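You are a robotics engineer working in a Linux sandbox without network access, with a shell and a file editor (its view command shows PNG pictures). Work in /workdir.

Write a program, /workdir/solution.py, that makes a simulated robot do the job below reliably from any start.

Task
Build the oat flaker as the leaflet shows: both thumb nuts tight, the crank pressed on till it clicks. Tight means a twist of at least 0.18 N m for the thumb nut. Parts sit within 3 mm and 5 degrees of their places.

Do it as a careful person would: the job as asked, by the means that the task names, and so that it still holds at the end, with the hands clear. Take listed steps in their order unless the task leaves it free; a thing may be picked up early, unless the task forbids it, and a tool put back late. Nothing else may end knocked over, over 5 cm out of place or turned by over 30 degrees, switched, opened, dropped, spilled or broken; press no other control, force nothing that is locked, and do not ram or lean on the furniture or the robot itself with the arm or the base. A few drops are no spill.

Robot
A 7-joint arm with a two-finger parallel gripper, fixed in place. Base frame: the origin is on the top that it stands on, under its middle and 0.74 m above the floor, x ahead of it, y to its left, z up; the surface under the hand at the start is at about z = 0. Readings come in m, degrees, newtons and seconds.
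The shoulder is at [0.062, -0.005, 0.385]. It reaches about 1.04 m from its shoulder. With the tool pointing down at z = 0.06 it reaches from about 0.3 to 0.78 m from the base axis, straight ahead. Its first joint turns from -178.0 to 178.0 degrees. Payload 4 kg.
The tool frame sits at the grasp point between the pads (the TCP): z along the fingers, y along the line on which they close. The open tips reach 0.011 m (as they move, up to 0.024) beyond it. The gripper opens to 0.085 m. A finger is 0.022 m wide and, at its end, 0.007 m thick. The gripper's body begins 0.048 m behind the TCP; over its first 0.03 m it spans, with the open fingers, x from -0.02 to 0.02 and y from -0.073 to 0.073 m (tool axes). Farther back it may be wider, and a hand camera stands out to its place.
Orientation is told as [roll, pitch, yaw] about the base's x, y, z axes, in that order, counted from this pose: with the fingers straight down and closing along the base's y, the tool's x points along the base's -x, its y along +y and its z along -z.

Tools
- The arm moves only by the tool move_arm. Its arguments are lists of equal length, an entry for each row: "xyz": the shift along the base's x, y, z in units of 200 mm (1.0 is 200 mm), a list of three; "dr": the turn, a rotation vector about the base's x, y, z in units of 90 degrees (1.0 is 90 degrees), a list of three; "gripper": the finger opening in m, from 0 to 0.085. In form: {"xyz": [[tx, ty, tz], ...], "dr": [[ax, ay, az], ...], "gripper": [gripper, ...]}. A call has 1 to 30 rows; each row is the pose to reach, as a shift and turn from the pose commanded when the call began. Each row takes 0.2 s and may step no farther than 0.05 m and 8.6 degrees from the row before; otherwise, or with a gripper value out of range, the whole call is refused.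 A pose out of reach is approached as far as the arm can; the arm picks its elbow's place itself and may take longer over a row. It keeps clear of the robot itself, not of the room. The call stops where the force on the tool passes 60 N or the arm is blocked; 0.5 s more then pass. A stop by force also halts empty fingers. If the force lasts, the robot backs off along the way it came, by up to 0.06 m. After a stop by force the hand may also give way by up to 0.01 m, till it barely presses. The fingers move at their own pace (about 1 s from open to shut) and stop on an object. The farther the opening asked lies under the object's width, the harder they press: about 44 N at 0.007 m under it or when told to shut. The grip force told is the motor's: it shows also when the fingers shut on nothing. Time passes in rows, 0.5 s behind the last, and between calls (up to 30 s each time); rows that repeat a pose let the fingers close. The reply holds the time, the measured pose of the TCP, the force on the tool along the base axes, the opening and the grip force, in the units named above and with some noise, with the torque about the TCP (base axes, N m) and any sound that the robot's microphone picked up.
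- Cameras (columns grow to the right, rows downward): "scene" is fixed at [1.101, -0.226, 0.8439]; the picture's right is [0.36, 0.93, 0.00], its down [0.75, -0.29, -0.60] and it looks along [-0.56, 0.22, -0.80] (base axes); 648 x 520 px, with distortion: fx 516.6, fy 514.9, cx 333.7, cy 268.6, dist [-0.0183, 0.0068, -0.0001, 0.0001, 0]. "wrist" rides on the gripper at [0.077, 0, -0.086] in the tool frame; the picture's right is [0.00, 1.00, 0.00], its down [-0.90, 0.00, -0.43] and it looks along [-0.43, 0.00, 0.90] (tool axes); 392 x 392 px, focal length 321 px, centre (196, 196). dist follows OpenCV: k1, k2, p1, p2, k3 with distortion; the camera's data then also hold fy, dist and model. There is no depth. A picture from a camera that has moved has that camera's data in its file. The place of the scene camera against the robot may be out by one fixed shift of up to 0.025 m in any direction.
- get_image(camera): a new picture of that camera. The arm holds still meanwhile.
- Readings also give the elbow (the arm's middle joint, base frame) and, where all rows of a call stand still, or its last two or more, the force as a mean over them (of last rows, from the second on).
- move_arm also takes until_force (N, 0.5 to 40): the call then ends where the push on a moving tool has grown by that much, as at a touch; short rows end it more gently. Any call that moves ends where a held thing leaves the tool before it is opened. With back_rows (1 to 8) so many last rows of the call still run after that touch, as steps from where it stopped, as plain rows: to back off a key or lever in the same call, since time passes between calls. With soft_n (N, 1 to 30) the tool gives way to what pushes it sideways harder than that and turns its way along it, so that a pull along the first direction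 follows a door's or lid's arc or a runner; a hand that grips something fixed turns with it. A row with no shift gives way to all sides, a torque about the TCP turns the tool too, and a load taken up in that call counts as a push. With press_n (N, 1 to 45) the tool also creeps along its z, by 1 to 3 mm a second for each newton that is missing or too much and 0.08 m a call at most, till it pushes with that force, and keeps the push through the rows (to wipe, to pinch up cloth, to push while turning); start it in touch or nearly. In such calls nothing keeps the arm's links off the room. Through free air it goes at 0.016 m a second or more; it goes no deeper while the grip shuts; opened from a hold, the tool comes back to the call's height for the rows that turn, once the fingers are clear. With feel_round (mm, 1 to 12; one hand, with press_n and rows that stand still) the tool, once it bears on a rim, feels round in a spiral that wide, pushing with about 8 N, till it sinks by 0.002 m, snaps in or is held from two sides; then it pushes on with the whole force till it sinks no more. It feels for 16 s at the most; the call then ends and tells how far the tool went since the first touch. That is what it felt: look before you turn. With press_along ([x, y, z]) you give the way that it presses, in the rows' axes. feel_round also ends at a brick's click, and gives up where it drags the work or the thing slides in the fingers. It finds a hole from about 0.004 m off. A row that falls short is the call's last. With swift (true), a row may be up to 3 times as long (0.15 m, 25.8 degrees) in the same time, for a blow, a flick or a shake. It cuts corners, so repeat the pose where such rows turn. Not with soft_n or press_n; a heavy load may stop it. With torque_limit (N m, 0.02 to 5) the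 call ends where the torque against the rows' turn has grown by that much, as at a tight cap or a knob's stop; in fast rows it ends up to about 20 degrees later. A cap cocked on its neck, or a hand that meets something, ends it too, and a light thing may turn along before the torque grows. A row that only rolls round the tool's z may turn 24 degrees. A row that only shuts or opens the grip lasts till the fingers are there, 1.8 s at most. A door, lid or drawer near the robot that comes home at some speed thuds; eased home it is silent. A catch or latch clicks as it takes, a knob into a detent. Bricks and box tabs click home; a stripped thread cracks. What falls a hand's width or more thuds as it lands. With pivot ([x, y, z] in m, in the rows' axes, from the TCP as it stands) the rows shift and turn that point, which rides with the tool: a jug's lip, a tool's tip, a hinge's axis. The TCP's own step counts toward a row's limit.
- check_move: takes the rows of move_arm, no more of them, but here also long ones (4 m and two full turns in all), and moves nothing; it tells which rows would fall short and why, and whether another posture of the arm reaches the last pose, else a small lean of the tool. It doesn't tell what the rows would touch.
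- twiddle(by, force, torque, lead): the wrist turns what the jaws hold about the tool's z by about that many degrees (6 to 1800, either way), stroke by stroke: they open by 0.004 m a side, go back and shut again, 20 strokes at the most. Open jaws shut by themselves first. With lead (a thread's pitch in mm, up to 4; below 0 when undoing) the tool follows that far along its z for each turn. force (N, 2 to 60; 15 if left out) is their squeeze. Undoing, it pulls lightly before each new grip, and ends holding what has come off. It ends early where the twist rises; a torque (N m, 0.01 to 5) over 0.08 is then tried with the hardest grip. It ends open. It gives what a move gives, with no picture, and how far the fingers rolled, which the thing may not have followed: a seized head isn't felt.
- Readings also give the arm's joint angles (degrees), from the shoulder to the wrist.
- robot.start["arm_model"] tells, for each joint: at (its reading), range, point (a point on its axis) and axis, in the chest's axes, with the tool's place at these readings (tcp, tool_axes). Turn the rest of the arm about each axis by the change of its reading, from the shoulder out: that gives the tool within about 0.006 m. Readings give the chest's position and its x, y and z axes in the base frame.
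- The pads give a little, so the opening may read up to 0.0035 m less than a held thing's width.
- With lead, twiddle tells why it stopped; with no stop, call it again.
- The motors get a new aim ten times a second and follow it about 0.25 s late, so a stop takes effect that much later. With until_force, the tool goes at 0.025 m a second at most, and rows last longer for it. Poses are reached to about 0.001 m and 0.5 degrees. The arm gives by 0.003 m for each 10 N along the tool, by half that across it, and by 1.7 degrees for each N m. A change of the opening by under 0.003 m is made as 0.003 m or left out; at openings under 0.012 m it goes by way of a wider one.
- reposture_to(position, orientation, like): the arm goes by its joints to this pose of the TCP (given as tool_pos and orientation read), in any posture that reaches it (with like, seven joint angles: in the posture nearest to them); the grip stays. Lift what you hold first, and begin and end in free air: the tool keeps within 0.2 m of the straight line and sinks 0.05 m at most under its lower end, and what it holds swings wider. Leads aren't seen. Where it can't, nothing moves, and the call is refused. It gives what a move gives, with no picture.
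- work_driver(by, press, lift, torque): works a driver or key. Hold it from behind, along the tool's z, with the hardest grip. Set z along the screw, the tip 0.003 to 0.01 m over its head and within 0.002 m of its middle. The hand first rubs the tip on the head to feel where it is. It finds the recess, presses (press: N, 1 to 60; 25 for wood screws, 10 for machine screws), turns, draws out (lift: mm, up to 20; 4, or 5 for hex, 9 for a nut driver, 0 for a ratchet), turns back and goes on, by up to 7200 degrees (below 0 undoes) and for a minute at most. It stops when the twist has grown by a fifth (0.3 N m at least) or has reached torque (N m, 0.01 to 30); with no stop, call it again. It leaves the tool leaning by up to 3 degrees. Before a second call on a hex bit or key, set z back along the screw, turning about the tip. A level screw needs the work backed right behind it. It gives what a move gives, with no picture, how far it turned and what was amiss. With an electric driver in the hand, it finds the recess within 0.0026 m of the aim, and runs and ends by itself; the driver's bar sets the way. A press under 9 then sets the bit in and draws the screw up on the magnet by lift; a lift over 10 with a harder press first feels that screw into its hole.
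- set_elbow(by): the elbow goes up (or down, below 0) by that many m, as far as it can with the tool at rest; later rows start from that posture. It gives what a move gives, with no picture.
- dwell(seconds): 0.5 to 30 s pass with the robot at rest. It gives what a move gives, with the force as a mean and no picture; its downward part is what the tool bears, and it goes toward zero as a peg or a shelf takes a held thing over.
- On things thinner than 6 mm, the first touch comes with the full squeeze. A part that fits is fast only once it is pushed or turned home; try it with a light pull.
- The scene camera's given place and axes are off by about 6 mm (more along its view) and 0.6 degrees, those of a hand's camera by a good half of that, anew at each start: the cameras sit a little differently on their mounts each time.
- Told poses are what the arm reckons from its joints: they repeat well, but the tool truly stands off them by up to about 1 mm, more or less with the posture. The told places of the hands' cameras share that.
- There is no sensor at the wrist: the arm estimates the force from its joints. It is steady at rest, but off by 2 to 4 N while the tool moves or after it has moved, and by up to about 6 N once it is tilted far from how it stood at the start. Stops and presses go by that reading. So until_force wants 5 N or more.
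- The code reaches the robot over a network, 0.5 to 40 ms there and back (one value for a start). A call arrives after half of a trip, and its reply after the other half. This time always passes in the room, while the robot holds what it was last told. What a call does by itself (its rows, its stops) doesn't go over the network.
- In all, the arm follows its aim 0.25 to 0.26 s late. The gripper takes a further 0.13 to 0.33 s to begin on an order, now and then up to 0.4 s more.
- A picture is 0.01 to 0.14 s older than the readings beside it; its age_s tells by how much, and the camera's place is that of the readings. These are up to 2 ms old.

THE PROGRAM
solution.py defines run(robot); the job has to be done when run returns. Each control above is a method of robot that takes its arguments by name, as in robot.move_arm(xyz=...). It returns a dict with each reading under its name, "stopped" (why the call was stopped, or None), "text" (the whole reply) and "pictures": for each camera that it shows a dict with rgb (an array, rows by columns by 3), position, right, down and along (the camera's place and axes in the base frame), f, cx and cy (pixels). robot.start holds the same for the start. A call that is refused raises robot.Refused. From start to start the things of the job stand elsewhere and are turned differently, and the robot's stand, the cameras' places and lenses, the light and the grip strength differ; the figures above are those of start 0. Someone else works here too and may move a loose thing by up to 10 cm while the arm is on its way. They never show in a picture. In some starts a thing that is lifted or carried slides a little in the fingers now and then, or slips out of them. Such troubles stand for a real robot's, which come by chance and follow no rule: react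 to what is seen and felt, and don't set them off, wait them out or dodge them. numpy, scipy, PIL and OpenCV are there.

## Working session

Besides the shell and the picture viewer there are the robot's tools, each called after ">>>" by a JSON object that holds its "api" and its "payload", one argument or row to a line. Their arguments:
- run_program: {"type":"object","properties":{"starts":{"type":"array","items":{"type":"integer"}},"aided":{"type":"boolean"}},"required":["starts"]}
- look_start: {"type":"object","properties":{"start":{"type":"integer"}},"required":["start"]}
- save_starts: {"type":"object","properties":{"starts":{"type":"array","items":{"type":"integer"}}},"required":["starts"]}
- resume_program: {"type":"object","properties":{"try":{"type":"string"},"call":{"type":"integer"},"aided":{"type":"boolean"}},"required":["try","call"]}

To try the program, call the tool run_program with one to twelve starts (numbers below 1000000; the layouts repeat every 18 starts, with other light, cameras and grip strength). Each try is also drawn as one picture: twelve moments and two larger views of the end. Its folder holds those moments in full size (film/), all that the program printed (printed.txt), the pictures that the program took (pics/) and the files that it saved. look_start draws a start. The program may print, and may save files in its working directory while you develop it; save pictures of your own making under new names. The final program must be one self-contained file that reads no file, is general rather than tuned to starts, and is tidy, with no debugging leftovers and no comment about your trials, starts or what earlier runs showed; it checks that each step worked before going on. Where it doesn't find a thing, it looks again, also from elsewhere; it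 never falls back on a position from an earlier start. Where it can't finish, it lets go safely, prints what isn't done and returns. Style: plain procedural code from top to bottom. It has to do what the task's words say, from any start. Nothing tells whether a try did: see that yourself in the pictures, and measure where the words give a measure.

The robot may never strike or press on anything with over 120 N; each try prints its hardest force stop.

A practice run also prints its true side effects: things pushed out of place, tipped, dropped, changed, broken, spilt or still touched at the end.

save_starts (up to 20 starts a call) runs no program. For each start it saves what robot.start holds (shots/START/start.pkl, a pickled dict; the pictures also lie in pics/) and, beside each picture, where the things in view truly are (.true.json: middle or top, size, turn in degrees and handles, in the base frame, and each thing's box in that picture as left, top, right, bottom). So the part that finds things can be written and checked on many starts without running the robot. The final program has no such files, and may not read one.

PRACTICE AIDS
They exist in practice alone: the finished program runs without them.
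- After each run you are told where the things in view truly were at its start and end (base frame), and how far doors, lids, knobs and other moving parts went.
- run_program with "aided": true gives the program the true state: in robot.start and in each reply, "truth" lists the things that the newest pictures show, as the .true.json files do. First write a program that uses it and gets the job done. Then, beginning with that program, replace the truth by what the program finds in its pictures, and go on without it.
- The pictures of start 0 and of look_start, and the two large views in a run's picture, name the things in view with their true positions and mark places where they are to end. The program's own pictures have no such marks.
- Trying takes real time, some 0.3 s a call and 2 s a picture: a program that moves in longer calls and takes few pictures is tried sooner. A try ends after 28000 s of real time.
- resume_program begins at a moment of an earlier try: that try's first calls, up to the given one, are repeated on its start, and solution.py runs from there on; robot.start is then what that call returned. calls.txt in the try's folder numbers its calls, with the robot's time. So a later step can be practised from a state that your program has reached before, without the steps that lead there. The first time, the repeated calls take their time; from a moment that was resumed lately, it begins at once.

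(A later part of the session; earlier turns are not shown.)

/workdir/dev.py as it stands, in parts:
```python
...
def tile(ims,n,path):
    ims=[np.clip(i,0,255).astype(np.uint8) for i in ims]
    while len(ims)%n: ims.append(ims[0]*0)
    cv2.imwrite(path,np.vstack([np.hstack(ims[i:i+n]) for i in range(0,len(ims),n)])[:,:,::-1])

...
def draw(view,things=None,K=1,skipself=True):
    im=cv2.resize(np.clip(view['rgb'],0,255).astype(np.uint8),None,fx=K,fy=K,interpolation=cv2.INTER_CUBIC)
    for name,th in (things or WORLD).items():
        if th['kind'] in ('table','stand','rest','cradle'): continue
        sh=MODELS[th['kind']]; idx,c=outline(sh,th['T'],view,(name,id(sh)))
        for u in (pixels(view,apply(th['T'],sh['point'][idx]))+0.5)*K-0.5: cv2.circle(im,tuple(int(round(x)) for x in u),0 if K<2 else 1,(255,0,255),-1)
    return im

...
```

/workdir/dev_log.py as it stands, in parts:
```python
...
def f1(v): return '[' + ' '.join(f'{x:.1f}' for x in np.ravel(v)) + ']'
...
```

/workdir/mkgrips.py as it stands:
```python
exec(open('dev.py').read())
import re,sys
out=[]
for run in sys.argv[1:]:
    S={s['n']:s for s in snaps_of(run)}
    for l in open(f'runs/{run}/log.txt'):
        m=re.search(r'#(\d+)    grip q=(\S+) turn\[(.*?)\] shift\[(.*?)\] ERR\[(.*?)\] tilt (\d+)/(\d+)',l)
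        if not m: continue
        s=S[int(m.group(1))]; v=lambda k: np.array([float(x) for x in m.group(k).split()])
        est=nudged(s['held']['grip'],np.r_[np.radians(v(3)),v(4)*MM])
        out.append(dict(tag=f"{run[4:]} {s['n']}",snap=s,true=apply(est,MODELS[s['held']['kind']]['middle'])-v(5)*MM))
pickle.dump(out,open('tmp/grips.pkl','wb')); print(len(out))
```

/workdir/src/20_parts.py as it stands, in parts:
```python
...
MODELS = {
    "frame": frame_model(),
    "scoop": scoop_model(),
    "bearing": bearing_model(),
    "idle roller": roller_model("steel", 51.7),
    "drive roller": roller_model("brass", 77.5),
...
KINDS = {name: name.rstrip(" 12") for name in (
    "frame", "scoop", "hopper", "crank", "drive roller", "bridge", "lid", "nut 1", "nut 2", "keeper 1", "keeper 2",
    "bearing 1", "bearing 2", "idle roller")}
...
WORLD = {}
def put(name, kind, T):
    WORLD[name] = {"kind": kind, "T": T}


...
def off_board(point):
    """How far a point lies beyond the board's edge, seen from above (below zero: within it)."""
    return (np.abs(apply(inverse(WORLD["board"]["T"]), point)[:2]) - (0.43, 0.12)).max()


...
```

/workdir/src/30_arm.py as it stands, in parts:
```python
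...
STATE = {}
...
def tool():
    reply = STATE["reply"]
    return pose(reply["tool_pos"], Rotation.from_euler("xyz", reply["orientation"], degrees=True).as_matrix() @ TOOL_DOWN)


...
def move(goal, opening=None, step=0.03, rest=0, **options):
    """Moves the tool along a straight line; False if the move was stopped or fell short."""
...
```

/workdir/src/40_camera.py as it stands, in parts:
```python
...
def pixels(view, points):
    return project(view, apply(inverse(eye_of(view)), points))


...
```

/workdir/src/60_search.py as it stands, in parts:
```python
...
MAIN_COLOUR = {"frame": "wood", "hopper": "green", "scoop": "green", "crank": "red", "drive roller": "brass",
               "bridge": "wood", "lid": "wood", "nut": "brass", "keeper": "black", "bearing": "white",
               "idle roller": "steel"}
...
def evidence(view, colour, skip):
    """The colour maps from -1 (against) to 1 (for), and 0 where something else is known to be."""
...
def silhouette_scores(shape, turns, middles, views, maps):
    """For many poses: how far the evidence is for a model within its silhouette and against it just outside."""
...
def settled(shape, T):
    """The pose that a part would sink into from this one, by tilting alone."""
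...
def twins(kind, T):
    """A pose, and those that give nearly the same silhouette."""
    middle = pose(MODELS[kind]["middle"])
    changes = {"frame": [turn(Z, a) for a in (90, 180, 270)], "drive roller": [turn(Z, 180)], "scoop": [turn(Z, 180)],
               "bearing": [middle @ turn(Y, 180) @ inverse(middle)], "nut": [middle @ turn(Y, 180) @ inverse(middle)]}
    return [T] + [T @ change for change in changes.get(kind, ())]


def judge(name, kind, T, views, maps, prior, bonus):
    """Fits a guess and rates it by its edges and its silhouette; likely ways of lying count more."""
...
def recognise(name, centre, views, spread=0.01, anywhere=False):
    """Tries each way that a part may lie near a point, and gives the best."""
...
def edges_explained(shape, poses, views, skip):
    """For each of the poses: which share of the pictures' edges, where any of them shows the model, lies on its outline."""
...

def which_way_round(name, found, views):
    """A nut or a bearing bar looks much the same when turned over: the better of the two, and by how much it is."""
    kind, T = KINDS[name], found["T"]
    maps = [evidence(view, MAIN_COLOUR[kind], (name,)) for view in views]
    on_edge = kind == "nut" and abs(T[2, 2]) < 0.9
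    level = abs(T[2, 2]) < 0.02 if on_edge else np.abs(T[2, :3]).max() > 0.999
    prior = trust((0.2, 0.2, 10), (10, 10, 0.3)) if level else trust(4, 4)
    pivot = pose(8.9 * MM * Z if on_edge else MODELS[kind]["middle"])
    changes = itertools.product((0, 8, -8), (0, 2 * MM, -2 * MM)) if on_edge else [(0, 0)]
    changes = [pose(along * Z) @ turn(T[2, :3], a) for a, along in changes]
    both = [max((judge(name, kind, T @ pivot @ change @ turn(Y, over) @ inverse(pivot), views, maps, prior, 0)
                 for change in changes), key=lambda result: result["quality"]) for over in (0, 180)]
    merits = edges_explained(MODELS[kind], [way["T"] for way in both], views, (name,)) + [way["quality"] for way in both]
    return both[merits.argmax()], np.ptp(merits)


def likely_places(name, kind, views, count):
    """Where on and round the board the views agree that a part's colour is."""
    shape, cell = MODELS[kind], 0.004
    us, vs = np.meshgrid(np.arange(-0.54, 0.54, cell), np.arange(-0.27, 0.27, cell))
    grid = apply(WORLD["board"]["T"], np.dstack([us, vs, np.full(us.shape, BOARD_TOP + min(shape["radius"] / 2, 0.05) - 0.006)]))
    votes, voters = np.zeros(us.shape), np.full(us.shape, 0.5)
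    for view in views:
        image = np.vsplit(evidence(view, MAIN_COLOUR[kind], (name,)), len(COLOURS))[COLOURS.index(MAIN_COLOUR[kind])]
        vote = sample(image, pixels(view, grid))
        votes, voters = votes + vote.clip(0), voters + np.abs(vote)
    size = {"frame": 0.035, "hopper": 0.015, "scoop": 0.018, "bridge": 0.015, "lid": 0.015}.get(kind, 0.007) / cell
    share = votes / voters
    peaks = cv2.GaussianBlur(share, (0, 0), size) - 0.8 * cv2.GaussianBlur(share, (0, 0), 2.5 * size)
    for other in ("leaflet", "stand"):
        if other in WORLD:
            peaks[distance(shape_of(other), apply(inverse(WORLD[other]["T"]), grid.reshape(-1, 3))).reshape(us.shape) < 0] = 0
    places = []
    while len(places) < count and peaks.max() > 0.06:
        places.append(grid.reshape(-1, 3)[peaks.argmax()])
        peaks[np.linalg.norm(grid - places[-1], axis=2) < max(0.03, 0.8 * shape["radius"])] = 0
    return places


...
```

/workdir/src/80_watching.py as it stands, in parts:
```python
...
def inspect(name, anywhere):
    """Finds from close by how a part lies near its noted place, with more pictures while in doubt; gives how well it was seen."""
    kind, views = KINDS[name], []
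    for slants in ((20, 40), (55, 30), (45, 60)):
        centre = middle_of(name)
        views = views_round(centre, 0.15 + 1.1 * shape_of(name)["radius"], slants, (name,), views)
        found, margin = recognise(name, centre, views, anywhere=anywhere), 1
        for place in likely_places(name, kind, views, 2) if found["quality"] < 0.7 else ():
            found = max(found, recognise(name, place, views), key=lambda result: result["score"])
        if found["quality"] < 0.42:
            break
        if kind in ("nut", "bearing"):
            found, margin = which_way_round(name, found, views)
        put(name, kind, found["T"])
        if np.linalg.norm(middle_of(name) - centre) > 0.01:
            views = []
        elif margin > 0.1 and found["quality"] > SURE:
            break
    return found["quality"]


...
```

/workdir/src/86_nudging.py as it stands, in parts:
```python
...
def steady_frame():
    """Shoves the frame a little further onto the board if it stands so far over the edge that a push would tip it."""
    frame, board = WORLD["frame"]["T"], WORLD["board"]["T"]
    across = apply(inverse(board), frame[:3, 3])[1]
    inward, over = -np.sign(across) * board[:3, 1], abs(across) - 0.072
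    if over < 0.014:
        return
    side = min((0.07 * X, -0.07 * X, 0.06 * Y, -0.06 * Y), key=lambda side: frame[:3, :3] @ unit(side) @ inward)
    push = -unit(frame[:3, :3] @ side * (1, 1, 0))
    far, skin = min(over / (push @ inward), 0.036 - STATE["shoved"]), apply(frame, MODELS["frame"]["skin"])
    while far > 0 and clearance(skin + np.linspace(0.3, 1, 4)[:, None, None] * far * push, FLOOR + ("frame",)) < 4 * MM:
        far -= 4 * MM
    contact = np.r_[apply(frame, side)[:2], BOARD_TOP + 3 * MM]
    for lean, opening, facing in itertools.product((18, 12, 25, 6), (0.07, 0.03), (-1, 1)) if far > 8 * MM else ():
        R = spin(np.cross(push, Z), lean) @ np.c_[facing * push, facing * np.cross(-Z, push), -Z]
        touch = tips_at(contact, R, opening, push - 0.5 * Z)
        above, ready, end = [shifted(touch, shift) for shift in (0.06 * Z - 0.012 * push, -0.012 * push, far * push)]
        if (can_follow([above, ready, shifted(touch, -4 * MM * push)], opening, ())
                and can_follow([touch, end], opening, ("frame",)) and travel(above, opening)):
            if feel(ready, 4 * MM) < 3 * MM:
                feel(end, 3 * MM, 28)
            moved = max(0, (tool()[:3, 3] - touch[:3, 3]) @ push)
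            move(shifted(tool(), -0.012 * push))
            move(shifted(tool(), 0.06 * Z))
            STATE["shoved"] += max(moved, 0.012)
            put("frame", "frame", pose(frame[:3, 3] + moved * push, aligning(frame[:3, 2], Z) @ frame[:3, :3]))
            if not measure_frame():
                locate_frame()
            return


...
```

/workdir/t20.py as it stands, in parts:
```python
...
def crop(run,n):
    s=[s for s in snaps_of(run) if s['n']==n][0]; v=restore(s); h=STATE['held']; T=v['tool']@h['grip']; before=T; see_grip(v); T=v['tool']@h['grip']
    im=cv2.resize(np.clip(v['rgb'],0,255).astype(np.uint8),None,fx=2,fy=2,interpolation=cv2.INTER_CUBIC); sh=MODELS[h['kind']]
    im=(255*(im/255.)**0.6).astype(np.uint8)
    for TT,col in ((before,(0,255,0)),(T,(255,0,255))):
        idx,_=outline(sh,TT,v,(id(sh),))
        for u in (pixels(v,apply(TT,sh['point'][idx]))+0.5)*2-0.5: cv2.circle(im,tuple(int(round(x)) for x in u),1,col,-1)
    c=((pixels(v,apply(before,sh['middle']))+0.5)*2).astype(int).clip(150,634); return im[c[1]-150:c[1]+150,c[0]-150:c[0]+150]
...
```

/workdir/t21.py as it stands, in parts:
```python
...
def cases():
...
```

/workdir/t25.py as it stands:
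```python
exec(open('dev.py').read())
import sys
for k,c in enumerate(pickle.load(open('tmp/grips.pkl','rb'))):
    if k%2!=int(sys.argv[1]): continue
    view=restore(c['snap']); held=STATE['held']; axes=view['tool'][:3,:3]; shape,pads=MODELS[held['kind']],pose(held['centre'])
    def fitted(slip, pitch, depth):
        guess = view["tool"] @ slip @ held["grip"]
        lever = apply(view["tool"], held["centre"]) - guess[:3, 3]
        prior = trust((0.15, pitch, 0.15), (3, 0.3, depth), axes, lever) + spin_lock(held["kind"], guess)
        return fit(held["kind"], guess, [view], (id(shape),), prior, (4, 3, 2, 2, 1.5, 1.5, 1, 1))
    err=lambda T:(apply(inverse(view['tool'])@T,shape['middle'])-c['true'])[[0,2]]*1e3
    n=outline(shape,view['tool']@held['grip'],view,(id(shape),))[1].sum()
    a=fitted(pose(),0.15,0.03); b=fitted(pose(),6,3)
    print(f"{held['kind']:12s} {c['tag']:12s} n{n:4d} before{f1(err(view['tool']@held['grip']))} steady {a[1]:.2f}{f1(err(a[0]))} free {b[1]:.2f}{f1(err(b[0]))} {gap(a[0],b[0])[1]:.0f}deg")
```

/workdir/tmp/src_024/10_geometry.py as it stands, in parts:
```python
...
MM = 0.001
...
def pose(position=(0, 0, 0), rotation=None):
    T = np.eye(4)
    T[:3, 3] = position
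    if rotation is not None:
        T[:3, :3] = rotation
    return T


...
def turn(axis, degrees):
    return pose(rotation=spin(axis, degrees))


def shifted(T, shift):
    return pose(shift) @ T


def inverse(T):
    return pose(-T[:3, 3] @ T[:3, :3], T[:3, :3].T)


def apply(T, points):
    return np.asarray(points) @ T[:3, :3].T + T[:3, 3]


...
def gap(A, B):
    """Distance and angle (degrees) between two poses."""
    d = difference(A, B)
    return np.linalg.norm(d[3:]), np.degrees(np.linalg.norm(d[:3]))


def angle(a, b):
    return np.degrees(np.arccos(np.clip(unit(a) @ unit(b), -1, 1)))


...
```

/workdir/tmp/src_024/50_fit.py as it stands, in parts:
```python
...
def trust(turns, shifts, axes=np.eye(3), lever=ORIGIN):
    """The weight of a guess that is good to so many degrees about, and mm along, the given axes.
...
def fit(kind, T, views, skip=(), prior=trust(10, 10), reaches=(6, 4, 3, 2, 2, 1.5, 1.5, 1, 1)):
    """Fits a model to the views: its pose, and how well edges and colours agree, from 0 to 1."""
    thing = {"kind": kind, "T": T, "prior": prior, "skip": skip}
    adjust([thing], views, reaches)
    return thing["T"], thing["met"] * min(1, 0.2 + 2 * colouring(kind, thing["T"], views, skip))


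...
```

```bash
cd /workdir && grep -rh "joints allow\|fell short\|falls short" runs/*/printed.txt runs/*/log.txt 2>/dev/null | cut -c1-420 | sort | uniq -c | sort -rn | head -8; grep -rh "commanded pose" runs/*/printed.txt runs/*/log.txt 2>/dev/null | cut -c1-330 | sed 's/[0-9.-]\+/N/g' | sort | uniq -c | sort -rn | head -8; sed -n 26,33p runs/024_start4/calls.txt; ls runs/024_start4 | grep -v "^d0\|^ck_"
```

```text
      1 joints allow a turn about the tool's z of: [90.0, -360.0]
      1 joints allow a turn about the tool's z of: [140.0, -290.0]
      1 dict_keys(['stopped', 'text', 'time_s', 'tool_pos', 'orientation', 'contact_force', 'wrist_torque', 'width', 'gripper_force', 'joint angles', 'elbow', "joints allow a turn about the tool's z of", 'chest position', 'chest axes', 'pictures']) dict_keys([])
      1 945s #666    move_arm stopped: stopped in row 6: the force on the tool changed by as much as was asked; the commanded pose now lies on the row's line, as far along as the tool got F [-0.9, 0.1, 1.6] w 0.016 {"joints allow a turn about the tool's z of": [170.0, -270.0], 'stopped in row 6': "the force on the tool changed by as much as was asked; the commanded pose now lies on the row's line, as far along as the tool go
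      1 888s #624    move_arm stopped: stopped in row 12: the force on the tool changed by as much as was asked; the commanded pose now lies on the row's line, as far along as the tool got F [-1.3, -0.5, 1.8] w 0.016 {"joints allow a turn about the tool's z of": [170.0, -270.0], 'stopped in row 12': "the force on the tool changed by as much as was asked; the commanded pose now lies on the row's line, as far along as the tool
      1 827s #578    move_arm stopped: stopped in row 12: the force on the tool changed by as much as was asked; the commanded pose now lies on the row's line, as far along as the tool got F [-2.3, -0.4, 2.5] w 0.016 {"joints allow a turn about the tool's z of": [170.0, -270.0], 'stopped in row 12': "the force on the tool changed by as much as was asked; the commanded pose now lies on the row's line, as far along as the tool
      1 769s #534    move_arm stopped: stopped in row 7: the force on the tool changed by as much as was asked; the commanded pose now lies on the row's line, as far along as the tool got F [-0.2, 0.4, 2.9] w 0.016 {"joints allow a turn about the tool's z of": [170.0, -270.0], 'stopped in row 7': "the force on the tool changed by as much as was asked; the commanded pose now lies on the row's line, as far along as the tool go
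      1 705s #488    move_arm stopped: stopped in row 12: the force on the tool changed by as much as was asked; the commanded pose now lies on the row's line, as far along as the tool got F [-1.3, -0.5, 2.0] w 0.016 {"joints allow a turn about the tool's z of": [170.0, -270.0], 'stopped in row 12': "the force on the tool changed by as much as was asked; the commanded pose now lies on the row's line, as far along as the tool
     13 Ns #N    move_arm stopped: stopped in row N: the force on the tool changed by as much as was asked; the commanded pose now lies on the row's line, as far along as the tool got F [N, N, N] w N {"joints allow a turn about the tool's z of": [N, N], 'stopped in row N': "the force on the tool changed by as 
      7 Ns #N    move_arm stopped: stopped in row N: the force on the tool changed by as much as was asked; the commanded pose now lies on the row's line, as far along as the tool got F [N, N, N] w N {"joints allow a turn about the tool's z of": [N, N], 'stopped in row N': "the force on the tool changed by as m
      2 Ns #N    reposture_to stopped: the held thing left the tool; the commanded pose is now the me F [N, N, N] w N {}
      2 Ns #N    move_arm stopped: stopped in row N: the force on the tool changed by as much as was asked; the commanded pose now lies on the row's line, as far along as the tool got F [N, N, N] w N {"joints allow a turn about the tool's z of": [N, N], 'stopped in row N': "the force on the tool changed by as muc
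      2 Ns #N    move_arm stopped: stopped in row N: the force on the tool changed by as much as was asked; the commanded pose now lies on the row's line, as far along as the tool got F [N, N, N] w N {"joints allow a turn about the tool's z of": [N, N], 'stopped in row N': "the force on the tool changed by as mu
      2 Ns #N    move_arm stopped: stopped in row N: the force on the tool changed by as much as was asked; the commanded pose now lies on the row's line, as far along as the tool got F [N, N, N] w N {"joints allow a turn about the tool's z of": [N, N], 'stopped in row N': "the force on the tool changed by as
      1 Ns #N    reposture_to stopped: the held thing left the tool; the commanded pose is now the me F [N, N, N] w N {'heard': 'thud'}
      1 Ns #N    reposture_to stopped: the held thing left the tool; the commanded pose is now the me F [N, N, N] w N {'heard': 'thud', 'stops so far': 'N, the hardest at N N'}
26 76.8 s move_arm
27 83.9 s reposture_to
28 85.0 s move_arm
29 88.5 s move_arm
30 92.0 s move_arm
31 92.8 s move_arm
32 93.7 s move_arm
33 94.8 s reposture_to
calls.txt
film
film.png
log.txt
pics
printed.txt
snaps.pkl
solution.py
```

```bash
cd /workdir && cat > ed.py <<'E'
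def sub(p,a,b,n=1):
    s=open(p).read(); assert s.count(a)>=1,(p,a[:60]); open(p,'w').write(s.replace(a,b) if n==0 else s.replace(a,b,n))
def between(p,a,b,new):
    s=open(p).read(); i=s.index(a); j=s.index(b,i) if b else len(s); open(p,'w').write(s[:i]+new+s[j:])
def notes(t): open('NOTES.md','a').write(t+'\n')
E
python - <<'E'
from ed import *
sub('src/86_nudging.py','min(over / (push @ inward), 0.036 - STATE["shoved"])','min(over / (push @ inward) + 0.008, 0.044 - STATE["shoved"])')
sub('src/86_nudging.py','if far > 8 * MM else ()','if far > 0.015 else ()')
sub('src/86_nudging.py','''            move(shifted(tool(), -0.012 * push))
            move(shifted(tool(), 0.06 * Z))
''','''            move(ready)
            move(above)
''')
notes('ed.py: sub/between/notes helpers for patching. mkgrips.py RUNS -> tmp/grips.pkl, t25.py = see_grip test')
E
cat > t26.py <<'E'
exec(open('t21.py').read().split("if __name__")[0])
for k,(tag,name,vs,true,tilt) in enumerate(cases()):
    if k%2!=int(sys.argv[1]): continue
    kind=KINDS[name]; WORLD[name]=dict(kind=kind,T=pose((0,0,-1))); r=recognise(name,true+0.002,vs,0.005)
    if r['T'] is None: print(tag,'none'); continue
    t0=time.time(); f,m=which_way_round(name,r,vs)
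    e=(apply(f['T'],MODELS[kind]['middle'])-true)*1e3
    print(f"{tag:18s} {tilt:3d}/{angle(f['T'][:3,2],Z):3.0f} e{f1(e)} along {e@f['T'][:3,2]:.1f} q{f['quality']:.2f} margin {m:.2f} {'flipped'*int(gap(f['T'],r['T'])[1]>90)} {time.time()-t0:.1f}s",flush=True)
E
(python t26.py 0 n > tmp/o1 2>&1 & python t26.py 1 n > tmp/o2 2>&1; wait); sort tmp/o1 tmp/o2 | awk '$2!="0/" || $0~/flipped/ || $0~/margin 0.[01]/'
```

```text
024_start12#533    180/180 e[0.0 -0.4 0.1] along -0.1 q0.88 margin 0.41  0.2s
024_start13#345     38/ 40 e[-1.8 -0.7 0.7] along -0.6 q0.85 margin 0.16  0.8s
024_start13#361    180/180 e[-0.0 0.3 -0.1] along 0.1 q0.94 margin 0.46  0.2s
024_start16#342    180/180 e[-0.9 -0.9 -0.2] along 0.2 q0.84 margin 0.34  0.2s
024_start16#362    180/180 e[1.0 -0.3 -0.2] along 0.2 q0.88 margin 0.20 flipped 0.2s
024_start16#400 none
024_start3#369      90/ 73 e[-2.8 -0.1 1.6] along 3.1 q0.92 margin 0.09  0.7s
024_start3#389      90/ 90 e[-1.3 1.2 -0.1] along 1.3 q0.89 margin 0.16  0.7s
024_start3#406      90/ 90 e[-1.5 1.0 -0.2] along -1.5 q0.88 margin 0.19  0.7s
024_start3#426      90/ 90 e[-1.1 0.9 -0.1] along -1.1 q0.89 margin 0.22  0.8s
024_start3#444      90/ 90 e[-1.6 1.4 -0.2] along -1.8 q0.76 margin 0.03  0.8s
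024_start3#462      90/ 90 e[-1.5 0.9 -0.1] along -1.5 q0.86 margin 0.18  0.9s
024_start3#481      90/ 90 e[-1.3 0.5 -0.2] along -1.3 q0.87 margin 0.18  0.8s
data0               35/ 32 e[-0.1 -0.7 -0.4] along -0.6 q0.93 margin 0.24  0.9s
data10              90/ 90 e[0.1 0.7 -0.2] along 0.6 q0.91 margin 0.22  0.9s
data11              90/ 90 e[1.6 -0.8 -0.1] along 0.8 q0.93 margin 0.26  0.7s
data13              39/ 39 e[-0.9 -1.7 0.9] along -0.4 q0.94 margin 0.22  0.8s
data13              90/ 90 e[-0.4 0.4 -0.1] along 0.0 q0.87 margin 0.15  0.9s
data16             180/180 e[-0.0 0.6 -0.2] along 0.2 q0.84 margin 0.39  0.2s
data3               90/ 90 e[-1.4 -0.6 0.0] along 1.4 q0.81 margin 0.04 flipped 0.8s
data5               90/ 90 e[-1.3 1.5 -0.2] along 1.4 q0.88 margin 0.15  1.0s
data6               90/ 90 e[-1.3 -0.2 -0.3] along 0.1 q0.93 margin 0.22  0.8s
data7               90/ 90 e[-1.0 1.8 -0.2] along -0.9 q0.86 margin 0.15  0.9s
```

```bash
cd /workdir && python - <<'E'
from ed import *
between('src/60_search.py','def which_way_round(','def likely_places','''def which_way_round(name, found, views):
    """A nut or a bearing bar looks much the same when turned over: the better of the two ways, and by how much it is."""
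    kind, shape = KINDS[name], MODELS[KINDS[name]]
    maps = [evidence(view, MAIN_COLOUR[kind], (name,)) for view in views]
    on_edge = kind == "nut" and abs(found["T"][2, 2]) < 0.9
    pivot, both = pose(8.9 * MM * Z if on_edge else shape["middle"]), []
    for T in (found["T"], found["T"] @ pivot @ turn(Y, 180) @ inverse(pivot)):
        judged, resting = [judge(name, kind, T, views, maps, trust(4, 4), 0)], settled(shape, T)
        for yaw, along in itertools.product((0, 8, -8), (0, 2 * MM, -2 * MM)) if on_edge else [(0, 0)]:
            guess = resting @ pivot @ pose(along * Z) @ turn(resting[2, :3], yaw) @ inverse(pivot)
            judged.append(judge(name, kind, guess, views, maps, trust((0.3, 0.3, 10), (10, 10, 0.3)), 0.08))
        both.append(max(judged, key=lambda result: result["score"]))
    merits = edges_explained(shape, [way["T"] for way in both], views, (name,)) + [way["score"] for way in both]
    return both[merits.argmax()], np.ptp(merits)


''')
E
(python t26.py 0 n > tmp/o1 2>&1 & python t26.py 1 n > tmp/o2 2>&1; wait); sort tmp/o1 tmp/o2 | awk '$2!="0/" || $0~/flipped/ || $0~/margin 0.[01]/'; (python t26.py 0 b > tmp/o1 2>&1 & python t26.py 1 b > tmp/o2 2>&1; wait); sort tmp/o1 tmp/o2 | awk '$2!="0/" || $0~/flipped/ || $0~/margin 0.0/'; wc -l tmp/o1 tmp/o2
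```

```text
024_start12#533    180/180 e[0.0 -0.4 0.0] along -0.0 q0.88 margin 0.36  0.3s
024_start13#345     38/ 31 e[-1.7 -0.5 -0.0] along -0.9 q0.74 margin 0.22  0.9s
024_start13#361    180/180 e[-0.0 0.3 -0.1] along 0.1 q0.94 margin 0.41  0.3s
024_start16#342    180/180 e[-0.9 -0.9 -0.2] along 0.2 q0.84 margin 0.30  0.3s
024_start16#362    180/180 e[1.0 -0.3 -0.0] along 0.0 q0.88 margin 0.18 flipped 0.3s
024_start16#400 none
024_start3#369      90/ 90 e[-4.7 0.5 -0.3] along -4.7 q0.74 margin 0.10 flipped 1.0s
024_start3#389      90/ 90 e[-1.4 1.1 -0.2] along 1.4 q0.90 margin 0.16  0.9s
024_start3#406      90/ 90 e[-1.4 0.9 -0.2] along -1.5 q0.87 margin 0.18  0.9s
024_start3#426      90/ 90 e[-1.2 1.0 -0.2] along -1.2 q0.88 margin 0.21  1.0s
024_start3#444      90/ 90 e[0.4 0.5 -0.3] along -0.3 q0.70 margin 0.01 flipped 1.0s
024_start3#462      90/ 90 e[-1.5 0.9 -0.2] along -1.5 q0.85 margin 0.17  1.0s
024_start3#481      90/ 90 e[-1.3 0.5 -0.3] along -1.3 q0.85 margin 0.17  1.0s
data0               35/ 26 e[0.0 -0.1 -0.3] along -0.3 q0.90 margin 0.27  1.0s
data10              90/ 90 e[0.1 0.6 -0.2] along 0.6 q0.90 margin 0.21  1.1s
data11              90/ 90 e[1.6 -0.8 -0.2] along 0.8 q0.93 margin 0.27  0.8s
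data13              39/ 39 e[-0.9 -1.8 0.8] along -0.5 q0.93 margin 0.33  0.9s
data13              90/ 90 e[-0.4 0.4 -0.2] along -0.0 q0.87 margin 0.17  0.8s
data16             180/180 e[-0.0 0.6 -0.2] along 0.2 q0.83 margin 0.35  0.3s
data3               90/ 90 e[-1.9 -0.7 -0.2] along 1.9 q0.82 margin 0.04 flipped 1.0s
data5               90/ 90 e[-1.3 1.5 -0.2] along 1.4 q0.88 margin 0.15  0.9s
data6               90/ 90 e[-1.4 -0.2 -0.3] along 0.0 q0.93 margin 0.22  1.0s
data7               90/ 90 e[-1.0 1.7 -0.3] along -0.9 q0.84 margin 0.12  1.0s
024_start0#107      90/ 90 e[1.8 0.5 0.5] along 1.6 q0.71 margin 0.18  0.5s
024_start0#130      90/ 90 e[0.6 1.8 0.1] along -1.8 q0.95 margin 0.32  0.3s
024_start0#134      90/ 90 e[0.7 1.8 0.1] along -1.8 q0.96 margin 0.30  0.4s
024_start0#153      90/ 90 e[1.0 1.5 0.1] along -1.5 q0.96 margin 0.30  0.3s
024_start0#171      90/ 90 e[0.5 1.2 0.1] along -1.2 q0.95 margin 0.32  0.5s
024_start0#190      90/ 90 e[1.2 1.4 0.1] along -1.4 q0.97 margin 0.34  0.4s
024_start12#111     90/ 90 e[0.5 -0.8 0.0] along 0.9 q0.96 margin 0.24  0.4s
024_start12#131     90/ 90 e[0.3 -1.8 -0.1] along -1.2 q0.95 margin 0.13  0.4s
024_start12#157     90/ 90 e[0.8 -1.0 -0.0] along -1.2 q0.96 margin 0.11  0.4s
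024_start12#183     90/ 90 e[0.6 -0.3 -0.0] along -0.7 q0.97 margin 0.11  0.4s
024_start12#216     90/ 90 e[1.2 -0.5 0.1] along -0.2 q0.95 margin 0.31  0.5s
024_start12#239     90/ 90 e[-0.0 -1.7 -0.1] along -0.8 q0.95 margin 0.13  0.4s
024_start12#267     90/ 90 e[0.6 -1.4 0.1] along -0.6 q0.94 margin 0.20  0.5s
024_start3#117      90/ 90 e[-2.0 -0.7 -0.0] along 1.4 q1.01 margin 0.32  0.4s
024_start3#144      90/ 90 e[-1.6 0.9 0.1] along -1.6 q0.92 margin 0.21  0.4s
024_start3#94       90/ 90 e[-1.7 0.6 0.3] along -1.6 q0.80 margin 0.12 flipped 0.4s
024_start5#59       14/ 14 e[-0.2 0.7 -0.5] along -0.5 q0.95 margin 0.28  0.4s
data0               90/ 54 e[-2.0 14.0 32.0] along 29.4 q0.48 margin 0.03  0.4s
data1               15/ 15 e[0.4 0.4 -0.0] along -0.0 q0.89 margin 0.32  0.4s
data12              90/ 90 e[6.8 -2.9 0.0] along 0.9 q0.66 margin 0.05  0.4s
data3               90/ 90 e[-1.2 -0.0 0.3] along -1.2 q0.88 margin 0.34  0.4s
data5               14/ 14 e[-1.2 0.9 -0.4] along -0.7 q0.92 margin 0.33  0.4s
  19 tmp/o1
  19 tmp/o2
  38 total
```

```bash
cd /workdir && cat > t27.py <<'E'
exec(open('t21.py').read().split("if __name__")[0])
ims=[]
for k,(tag,name,vs,true,tilt) in enumerate(cases()):
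    if tag not in sys.argv[3:] or tilt==0: continue
    kind=KINDS[name]; WORLD[name]=dict(kind=kind,T=pose((0,0,-1))); r=recognise(name,true+0.002,vs,0.005)
    f,m=which_way_round(name,r,vs); print(tag,off_board(true),r['quality'],f['quality'])
    for v in vs:
        c=(pixels(v,true)*4).astype(int); crop=lambda im: np.pad(im,((300,300),(300,300),(0,0)))[c[1]+170:c[1]+430,c[0]+170:c[0]+430]
        ims+=[crop(draw(v,{name:dict(kind=kind,T=T)},4)) for T in (r['T'],f['T'])]
tile(ims,4,'tmp/a.png')
E
python t27.py 0 n "024_start3#369" "024_start3#444" data3
```

```text
024_start3#369 0.01362553370818842 0.7813524859896057 0.8247451721800438
024_start3#444 -0.04927491100035142 0.7388900560352785 0.832894102351224
data3 0.013290394051338139 0.8622490414841784 0.8151659010891996
```

View /workdir/tmp/a.png

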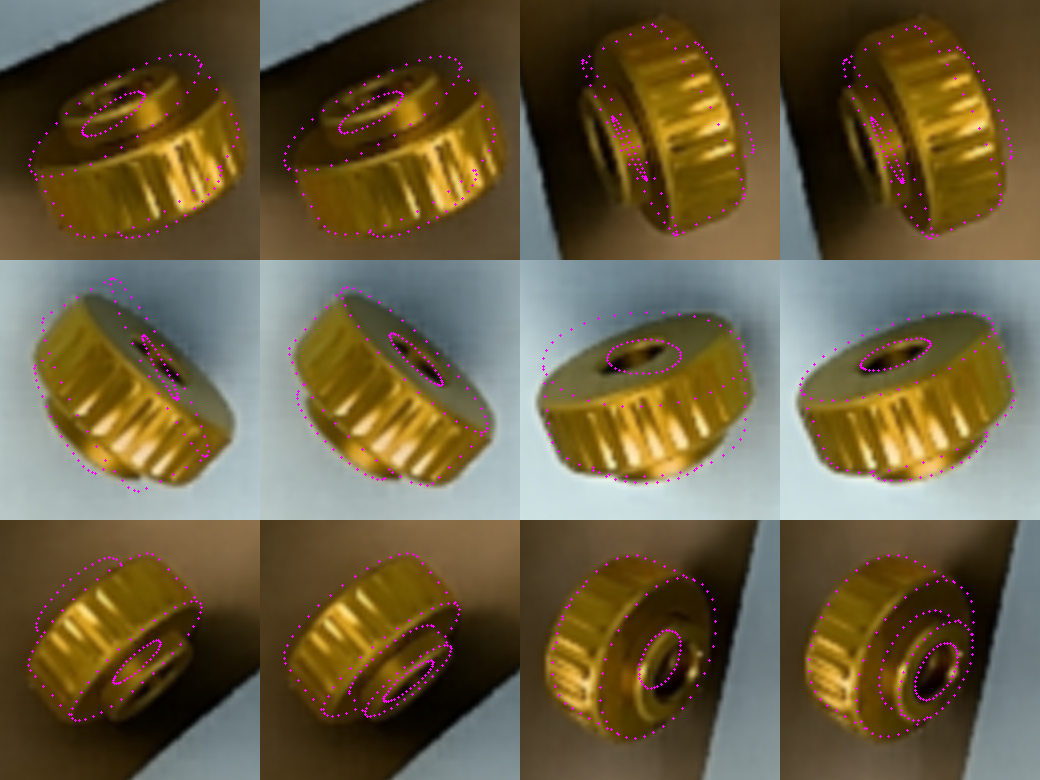

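```bash
cd /workdir && python - <<'E'
from ed import *
between('src/60_search.py','def which_way_round(','def likely_places','''def which_way_round(name, found, views):
    """A nut or a bearing bar looks much the same when turned over: the better of the two ways, and by how much it is."""
    kind, shape = KINDS[name], MODELS[KINDS[name]]
    maps = [evidence(view, MAIN_COLOUR[kind], (name,)) for view in views]
    on_edge = kind == "nut" and abs(found["T"][2, 2]) < 0.9
    changes = list(itertools.product((0, 9, -9), (0, 2, -2, 4, -4))) if on_edge else [(0, 0)]
    pivot, judged = pose(shape["middle"]), []
    for T in twins(kind, found["T"]):
        judged.append(judge(name, kind, T, views, maps, trust(4, 4), 0))
        resting = settled(shape, T)
        for yaw, along in changes:
            guess = resting @ pivot @ pose(along * MM * Z) @ turn(resting[2, :3], yaw) @ inverse(pivot)
            judged.append(judge(name, kind, guess, views, maps, trust((0.3, 0.3, 10), (10, 10, 0.3)), 0.08))
    merits = edges_explained(shape, [way["T"] for way in judged], views, (name,)) + [way["score"] for way in judged]
    both = merits.reshape(2, -1).max(1)
    return judged[merits.argmax()], np.ptp(both)


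''')
notes('which_way_round widened (t26.py 0|1 n|b tests it; t27.py overlays)')
E
(python t26.py 0 n > tmp/o1 2>&1 & python t26.py 1 n > tmp/o2 2>&1; wait); sort tmp/o1 tmp/o2 | awk '$2!="0/" || $0~/flipped/ || $0~/margin 0.[01]/'; for i in 1 2 3; do python t26.py 0 n 2>&1 | grep "#369\|#444"; python t26.py 1 n 2>&1 | grep "#369\|#444"; break; done
```

```text
024_start12#533    180/180 e[0.0 -0.4 0.0] along -0.0 q0.88 margin 0.31  0.3s
024_start13#345     38/ 31 e[-1.7 -0.5 -0.0] along -0.9 q0.74 margin 0.15  2.3s
024_start13#361    180/180 e[-0.0 0.3 -0.1] along 0.1 q0.94 margin 0.41  0.3s
024_start16#342    180/180 e[-0.9 -0.9 -0.2] along 0.2 q0.84 margin 0.30  0.3s
024_start16#362    180/180 e[1.0 -0.3 -0.0] along 0.0 q0.88 margin 0.17 flipped 0.3s
024_start16#400 none
024_start3#369      90/ 90 e[-3.3 0.7 -0.2] along -3.1 q0.81 margin 0.12 flipped 2.2s
024_start3#389      90/ 90 e[-1.3 1.4 -0.2] along 1.3 q0.87 margin 0.14  2.3s
024_start3#406      90/ 90 e[-1.4 0.9 -0.2] along -1.5 q0.87 margin 0.17  2.4s
024_start3#426      90/ 90 e[-1.2 1.0 -0.2] along -1.2 q0.88 margin 0.21  2.4s
024_start3#444      90/ 90 e[-1.6 1.1 -0.3] along -1.7 q0.74 margin 0.05  2.3s
024_start3#462      90/ 90 e[-1.5 0.9 -0.2] along -1.5 q0.86 margin 0.18  2.3s
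024_start3#481      90/ 90 e[-1.3 0.4 -0.3] along -1.3 q0.86 margin 0.17  2.2s
data0               35/ 26 e[-0.1 -0.0 -0.3] along -0.3 q0.90 margin 0.23  2.4s
data10              90/ 90 e[0.1 0.6 -0.2] along 0.6 q0.90 margin 0.21  2.6s
data11              90/ 90 e[1.6 -0.8 -0.2] along 0.8 q0.94 margin 0.25  2.4s
data13              39/ 39 e[-0.9 -1.8 0.8] along -0.5 q0.93 margin 0.17  2.6s
data13              90/ 90 e[-0.4 0.4 -0.2] along -0.0 q0.87 margin 0.16  2.4s
data16             180/180 e[-0.0 0.6 -0.2] along 0.2 q0.83 margin 0.30  0.4s
data3               90/ 90 e[-1.8 -0.7 -0.2] along 1.8 q0.81 margin 0.03 flipped 2.3s
data5               90/ 90 e[-1.3 1.5 -0.2] along 1.4 q0.87 margin 0.23  2.3s
data6               90/ 90 e[-1.4 -0.2 -0.3] along 0.1 q0.93 margin 0.21  2.4s
data7               90/ 90 e[-1.0 1.7 -0.3] along -0.9 q0.85 margin 0.11  2.4s
024_start3#369      90/ 90 e[-3.3 0.7 -0.2] along -3.1 q0.81 margin 0.12 flipped 2.2s
024_start3#444      90/ 90 e[-1.6 1.1 -0.3] along -1.7 q0.74 margin 0.05  2.1s
```

```bash
cd /workdir && python - <<'E'
from ed import *
sub('src/60_search.py','''        resting = settled(shape, T)
''','''        resting = settled(shape, T)
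        flat = abs(resting[2, 2]) < 0.02 or np.abs(resting[2, :3]).max() > 0.999
''')
sub('src/60_search.py','trust((0.3, 0.3, 10), (10, 10, 0.3)), 0.08))\n    merits','trust((0.3, 0.3, 10), (10, 10, 0.3)), 0.08 * flat))\n    merits')
E
python t27.py 0 n "024_start3#369" "024_start3#444" "024_start13#345"
```

```text
024_start13#345 0.011716770455622472 0.8993454390063661 0.8682508110846077
024_start3#369 0.01362553370818842 0.8184753595361547 0.8302563761340854
024_start3#444 -0.04927491100035142 0.7427430148098884 0.8193818946142636
```

View /workdir/tmp/a.png

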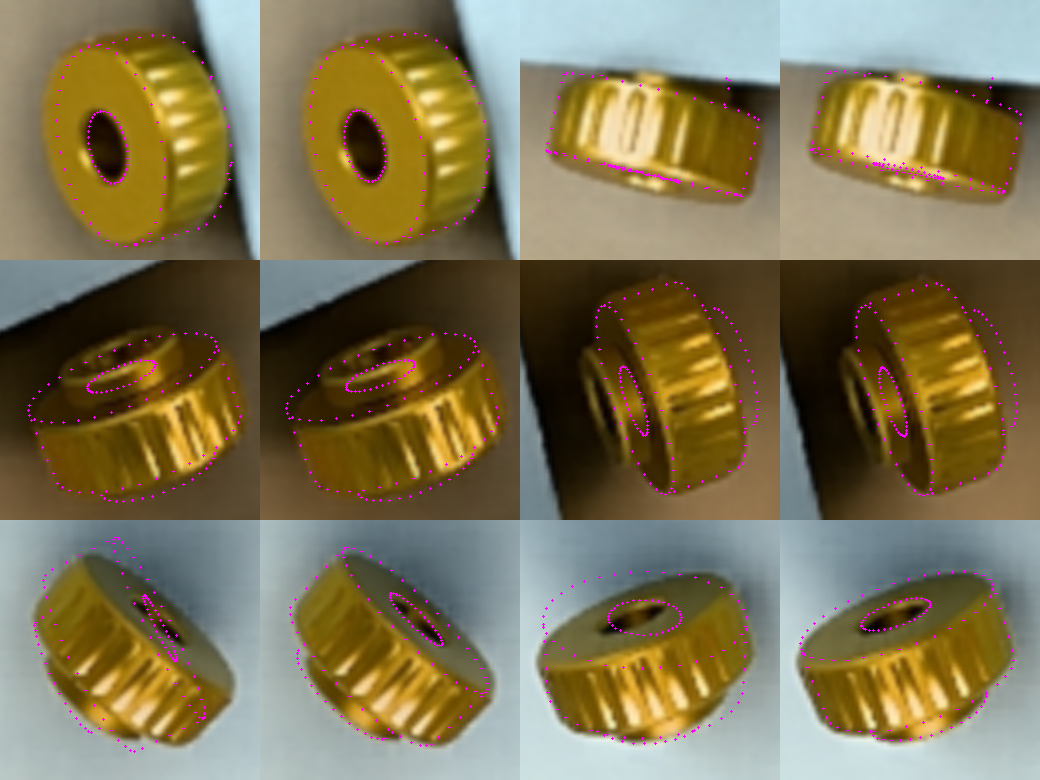

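```bash
cd /workdir && cat > t28.py <<'E'
exec(open('t21.py').read().split("if __name__")[0])
for k,(tag,name,vs,true,tilt) in enumerate(cases()):
    if k%2!=int(sys.argv[1]) or tilt!=90: continue
    kind=KINDS[name]; shape=MODELS[kind]; WORLD[name]=dict(kind=kind,T=pose((0,0,-1))); r=recognise(name,true+0.002,vs,0.005)
    maps=[evidence(v,MAIN_COLOUR[kind],(name,)) for v in vs]; pivot=pose(shape['middle']); rows=[]
    for w,T in enumerate(twins(kind,r['T'])):
        rest=settled(shape,T)
        for yaw,along in itertools.product((0,9,-9),(0,2,-2,4,-4)):
            g=rest@pivot@pose(along*MM*Z)@turn(rest[2,:3],yaw)@inverse(pivot)
            F,e=fit(kind,g,vs,(name,),trust((0.3,0.3,10),(10,10,0.3)),(3,2,2,1.5,1.5,1,1))
            rows.append((w,F,e,silhouette_scores(shape,F[None,:3,:3],apply(F,shape['middle'])[None],vs,maps)[0]))
    x=edges_explained(shape,[r[1] for r in rows],vs,(name,)); out=[]
    for w in (0,1):
        i=max((i for i,r in enumerate(rows) if r[0]==w),key=lambda i:rows[i][2]+x[i]); F=rows[i][1]
        out.append((rows[i][2]+x[i],f"z{f1(F[:2,2])} e{f1((apply(F,shape['middle'])-true)[:2]*1e3)} met {rows[i][2]:.2f} sil {rows[i][3]:.2f} x {x[i]:.2f}"))
    out.sort(reverse=True); print(f'{tag:16s}',out[0][1],'|',out[1][1],f'd {out[0][0]-out[1][0]:.2f}',flush=True)
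E
(python t28.py 0 n > tmp/o1 2>&1 & python t28.py 1 n > tmp/o2 2>&1; wait); sort tmp/o1 tmp/o2
```

```text
024_start3#369   z[-1.0 0.0] e[-0.5 0.4] met 0.68 sil 0.72 x 0.51 | z[1.0 0.1] e[-1.9 0.7] met 0.65 sil 0.81 x 0.42 d 0.13
024_start3#389   z[-1.0 0.0] e[-1.2 1.1] met 0.76 sil 0.99 x 0.48 | z[1.0 0.0] e[-2.1 0.8] met 0.63 sil 0.73 x 0.40 d 0.22
024_start3#406   z[1.0 -0.0] e[-1.5 1.1] met 0.79 sil 0.93 x 0.50 | z[-1.0 0.1] e[0.8 1.5] met 0.58 sil 0.90 x 0.45 d 0.27
024_start3#426   z[1.0 -0.0] e[-1.1 0.9] met 0.80 sil 0.95 x 0.49 | z[-1.0 -0.0] e[2.5 0.7] met 0.48 sil 0.94 x 0.46 d 0.35
024_start3#444   z[1.0 -0.2] e[-1.4 1.5] met 0.59 sil 0.87 x 0.43 | z[-1.0 0.2] e[0.5 1.0] met 0.52 sil 0.88 x 0.44 d 0.06
024_start3#462   z[1.0 -0.0] e[-1.5 1.2] met 0.81 sil 0.89 x 0.50 | z[-1.0 0.0] e[0.2 1.2] met 0.60 sil 0.91 x 0.44 d 0.28
024_start3#481   z[1.0 -0.0] e[-1.3 0.4] met 0.83 sil 0.88 x 0.50 | z[-1.0 0.1] e[0.6 0.4] met 0.57 sil 0.91 x 0.44 d 0.32
data10           z[0.7 0.7] e[0.1 0.7] met 0.84 sil 0.87 x 0.43 | z[-0.7 -0.7] e[2.5 3.2] met 0.53 sil 0.68 x 0.41 d 0.33
data11           z[0.8 0.6] e[1.6 -0.8] met 0.83 sil 0.91 x 0.45 | z[-0.8 -0.6] e[4.8 1.4] met 0.70 sil 0.89 x 0.39 d 0.20
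data13           z[0.7 0.7] e[-0.4 0.4] met 0.87 sil 0.91 x 0.46 | z[-0.7 -0.7] e[1.7 1.8] met 0.57 sil 0.76 x 0.46 d 0.31
data3            z[-1.0 0.0] e[-1.2 -0.6] met 0.81 sil 0.90 x 0.54 | z[1.0 -0.0] e[-5.2 -0.3] met 0.76 sil 0.93 x 0.46 d 0.13
data5            z[-1.0 0.1] e[-1.1 1.5] met 0.79 sil 0.95 x 0.47 | z[1.0 -0.0] e[-2.5 1.7] met 0.66 sil 0.67 x 0.40 d 0.21
data6            z[0.1 -1.0] e[-1.4 -0.3] met 0.76 sil 0.87 x 0.39 | z[-0.0 1.0] e[-1.3 -0.6] met 0.61 sil 0.82 x 0.36 d 0.17
data7            z[1.0 0.0] e[-1.0 1.7] met 0.83 sil 0.87 x 0.44 | z[-1.0 -0.1] e[0.3 1.5] met 0.61 sil 0.85 x 0.39 d 0.26
```

```bash
cd /workdir && python - <<'E'
from ed import *
between('src/60_search.py','def which_way_round(','def likely_places','''def which_way_round(name, T, views):
    """A nut or a bearing bar looks much the same when turned over: the better of the two ways, and by how much it is."""
    kind, shape = KINDS[name], MODELS[KINDS[name]]
    on_edge = kind == "nut" and abs(T[2, 2]) < 0.9
    changes = list(itertools.product((0, 9, -9), (0, 2, -2, 4, -4))) if on_edge else [(0, 0)]
    pivot, guesses = pose(shape["middle"]), []
    for twin in twins(kind, T):
        resting = settled(shape, twin)
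        flat = abs(resting[2, 2]) < 0.02 or np.abs(resting[2, :3]).max() > 0.999
        guesses.append((twin, trust(4, 4), 0))
        guesses += [(resting @ pivot @ pose(along * MM * Z) @ turn(resting[2, :3], yaw) @ inverse(pivot),
                     trust((0.3, 0.3, 10), (10, 10, 0.3)), 0.12 * flat) for yaw, along in changes]
    poses, met = zip(*[fit(kind, guess, views, (name,), prior, (3, 2, 2, 1.5, 1.5, 1, 1)) for guess, prior, _ in guesses])
    merits = edges_explained(shape, poses, views, (name,)) + met + [bonus for _, _, bonus in guesses]
    return poses[merits.argmax()], np.ptp(merits.reshape(2, -1).max(1))


''')
sub('src/80_watching.py','''        if kind in ("nut", "bearing"):
            found, margin = which_way_round(name, found, views)
        put(name, kind, found["T"])
''','''        T, margin = which_way_round(name, found["T"], views) if kind in ("nut", "bearing") else (found["T"], 1)
        put(name, kind, T)
''')
sub('src/80_watching.py','found, margin = recognise(name, centre, views, anywhere=anywhere), 1','found = recognise(name, centre, views, anywhere=anywhere)')
sub('src/80_watching.py','margin > 0.1 and','margin > 0.15 and')
sub('t26.py',"f,m=which_way_round(name,r,vs)","T,m=which_way_round(name,r['T'],vs); f=dict(r,T=T)")
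sub('t27.py',"f,m=which_way_round(name,r,vs)","T,m=which_way_round(name,r['T'],vs); f=dict(r,T=T)")
notes('which_way_round now edges only (met + explained): right on all on-edge cases')
E
(python t26.py 0 n > tmp/o1 2>&1 & python t26.py 1 n > tmp/o2 2>&1; wait); sort tmp/o1 tmp/o2 | awk '$2!="0/" || $3!="0" || $0~/flipped/ || $0~/margin 0.[01]/' | cut -c1-110; (python t26.py 0 b > tmp/o1 2>&1 & python t26.py 1 b > tmp/o2 2>&1; wait); sort tmp/o1 tmp/o2 | awk '$0~/flipped/ || $0~/margin 0.[01]/ || $0~/ 1[45]\//'
```

```text
024_start12#533    180/180 e[0.1 -0.4 -0.0] along 0.0 q0.88 margin 0.44  0.3s
024_start13#345     38/ 36 e[-1.8 -0.6 -0.1] along -1.1 q0.76 margin 0.31  1.9s
024_start13#361    180/180 e[-0.0 0.3 -0.1] along 0.1 q0.94 margin 0.45  0.2s
024_start15#319      0/  1 e[0.4 0.8 0.2] along 0.2 q0.97 margin 0.37  0.3s
024_start16#342    180/180 e[-1.0 -1.0 -0.2] along 0.2 q0.85 margin 0.72  0.3s
024_start16#362    180/180 e[1.1 -0.3 -0.0] along 0.0 q0.91 margin 0.24 flipped 0.3s
024_start16#400 none
024_start3#369      90/ 90 e[-2.4 0.5 -0.2] along -2.4 q0.89 margin 0.23 flipped 1.8s
024_start3#389      90/ 90 e[-1.2 1.1 -0.2] along 1.2 q0.87 margin 0.22  1.8s
024_start3#406      90/ 90 e[-1.5 1.2 -0.3] along -1.5 q0.76 margin 0.26  1.9s
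024_start3#426      90/ 90 e[-1.1 0.9 -0.2] along -1.1 q0.87 margin 0.34  1.9s
024_start3#444      90/ 90 e[-1.4 1.3 -0.3] along -1.6 q0.74 margin 0.06  1.8s
024_start3#462      90/ 90 e[-1.5 0.9 -0.2] along -1.5 q0.76 margin 0.29  1.8s
024_start3#481      90/ 90 e[-1.3 0.4 -0.3] along -1.3 q0.74 margin 0.31  1.8s
data0               35/ 32 e[-0.2 -0.3 -0.1] along -0.3 q0.92 margin 0.43  2.0s
data10              90/ 90 e[0.1 0.7 -0.2] along 0.6 q0.90 margin 0.34  2.1s
data11              90/ 90 e[1.6 -0.9 -0.2] along 0.8 q0.92 margin 0.20  2.2s
data13              39/ 39 e[-1.0 -1.7 0.9] along -0.5 q0.93 margin 0.37  2.2s
data13              90/ 90 e[-0.2 0.5 -0.2] along 0.2 q0.87 margin 0.31  2.0s
data16             180/180 e[-0.1 0.5 -0.1] along 0.1 q0.84 margin 0.54  0.3s
data3               90/ 90 e[-1.5 -0.7 -0.2] along 1.5 q0.86 margin 0.15 flipped 2.0s
data5               90/ 90 e[-1.1 1.5 -0.2] along 1.2 q0.87 margin 0.21  2.1s
data6               90/ 90 e[-1.4 -0.2 -0.3] along 0.1 q0.93 margin 0.18  2.0s
data7               90/ 90 e[-1.0 1.7 -0.3] along -0.9 q0.86 margin 0.27  2.1s
024_start12#82       0/  0 e[0.5 -0.5 -0.2] along -0.2 q0.94 margin 0.19  0.3s
024_start12#90       0/  0 e[0.6 -1.4 -0.3] along -0.3 q0.96 margin 0.16  0.3s
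024_start13#112      0/  0 e[-0.6 0.0 -0.3] along -0.3 q1.01 margin 0.15  0.3s
024_start13#136      0/  0 e[-1.2 -0.2 -0.3] along -0.3 q1.00 margin 0.19  0.3s
024_start13#80       0/  0 e[-1.1 -0.0 -0.1] along -0.1 q1.01 margin 0.19  0.3s
024_start15#59       0/  0 e[-0.0 0.6 -0.3] along -0.3 q1.03 margin 0.18  0.3s
024_start16#94       0/  0 e[0.9 0.5 -0.2] along -0.2 q0.99 margin 0.17  0.3s
024_start3#94       90/ 90 e[-1.7 0.6 0.3] along -1.6 q0.82 margin 0.25 flipped 0.3s
024_start4#112       0/  0 e[-0.6 0.2 -0.3] along -0.3 q1.00 margin 0.19  0.3s
024_start4#83        0/  0 e[-0.5 0.7 -0.3] along -0.3 q0.91 margin 0.15  0.3s
024_start5#59       14/ 14 e[-0.6 0.5 1.0] along 0.8 q0.96 margin 0.15  0.3s
024_start5#89        0/  0 e[-0.4 0.9 -0.3] along -0.3 q0.97 margin 0.19  0.3s
024_start9#58        0/  0 e[0.2 -1.3 -0.4] along -0.4 q0.97 margin 0.14  0.4s
024_start9#88        0/  0 e[-0.2 -1.1 -0.4] along -0.4 q0.95 margin 0.15  0.3s
data0               90/  0 e[-2.3 14.3 2.5] along 2.5 q0.49 margin 0.03  0.4s
data1               15/ 15 e[0.5 0.6 1.3] along 1.2 q0.89 margin 0.18  0.3s
data12              90/ 90 e[7.4 -3.2 0.1] along -0.9 q0.65 margin 0.10 flipped 0.3s
data5               14/ 14 e[-1.2 0.9 -0.4] along -0.7 q0.93 margin 0.16  0.3s
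```

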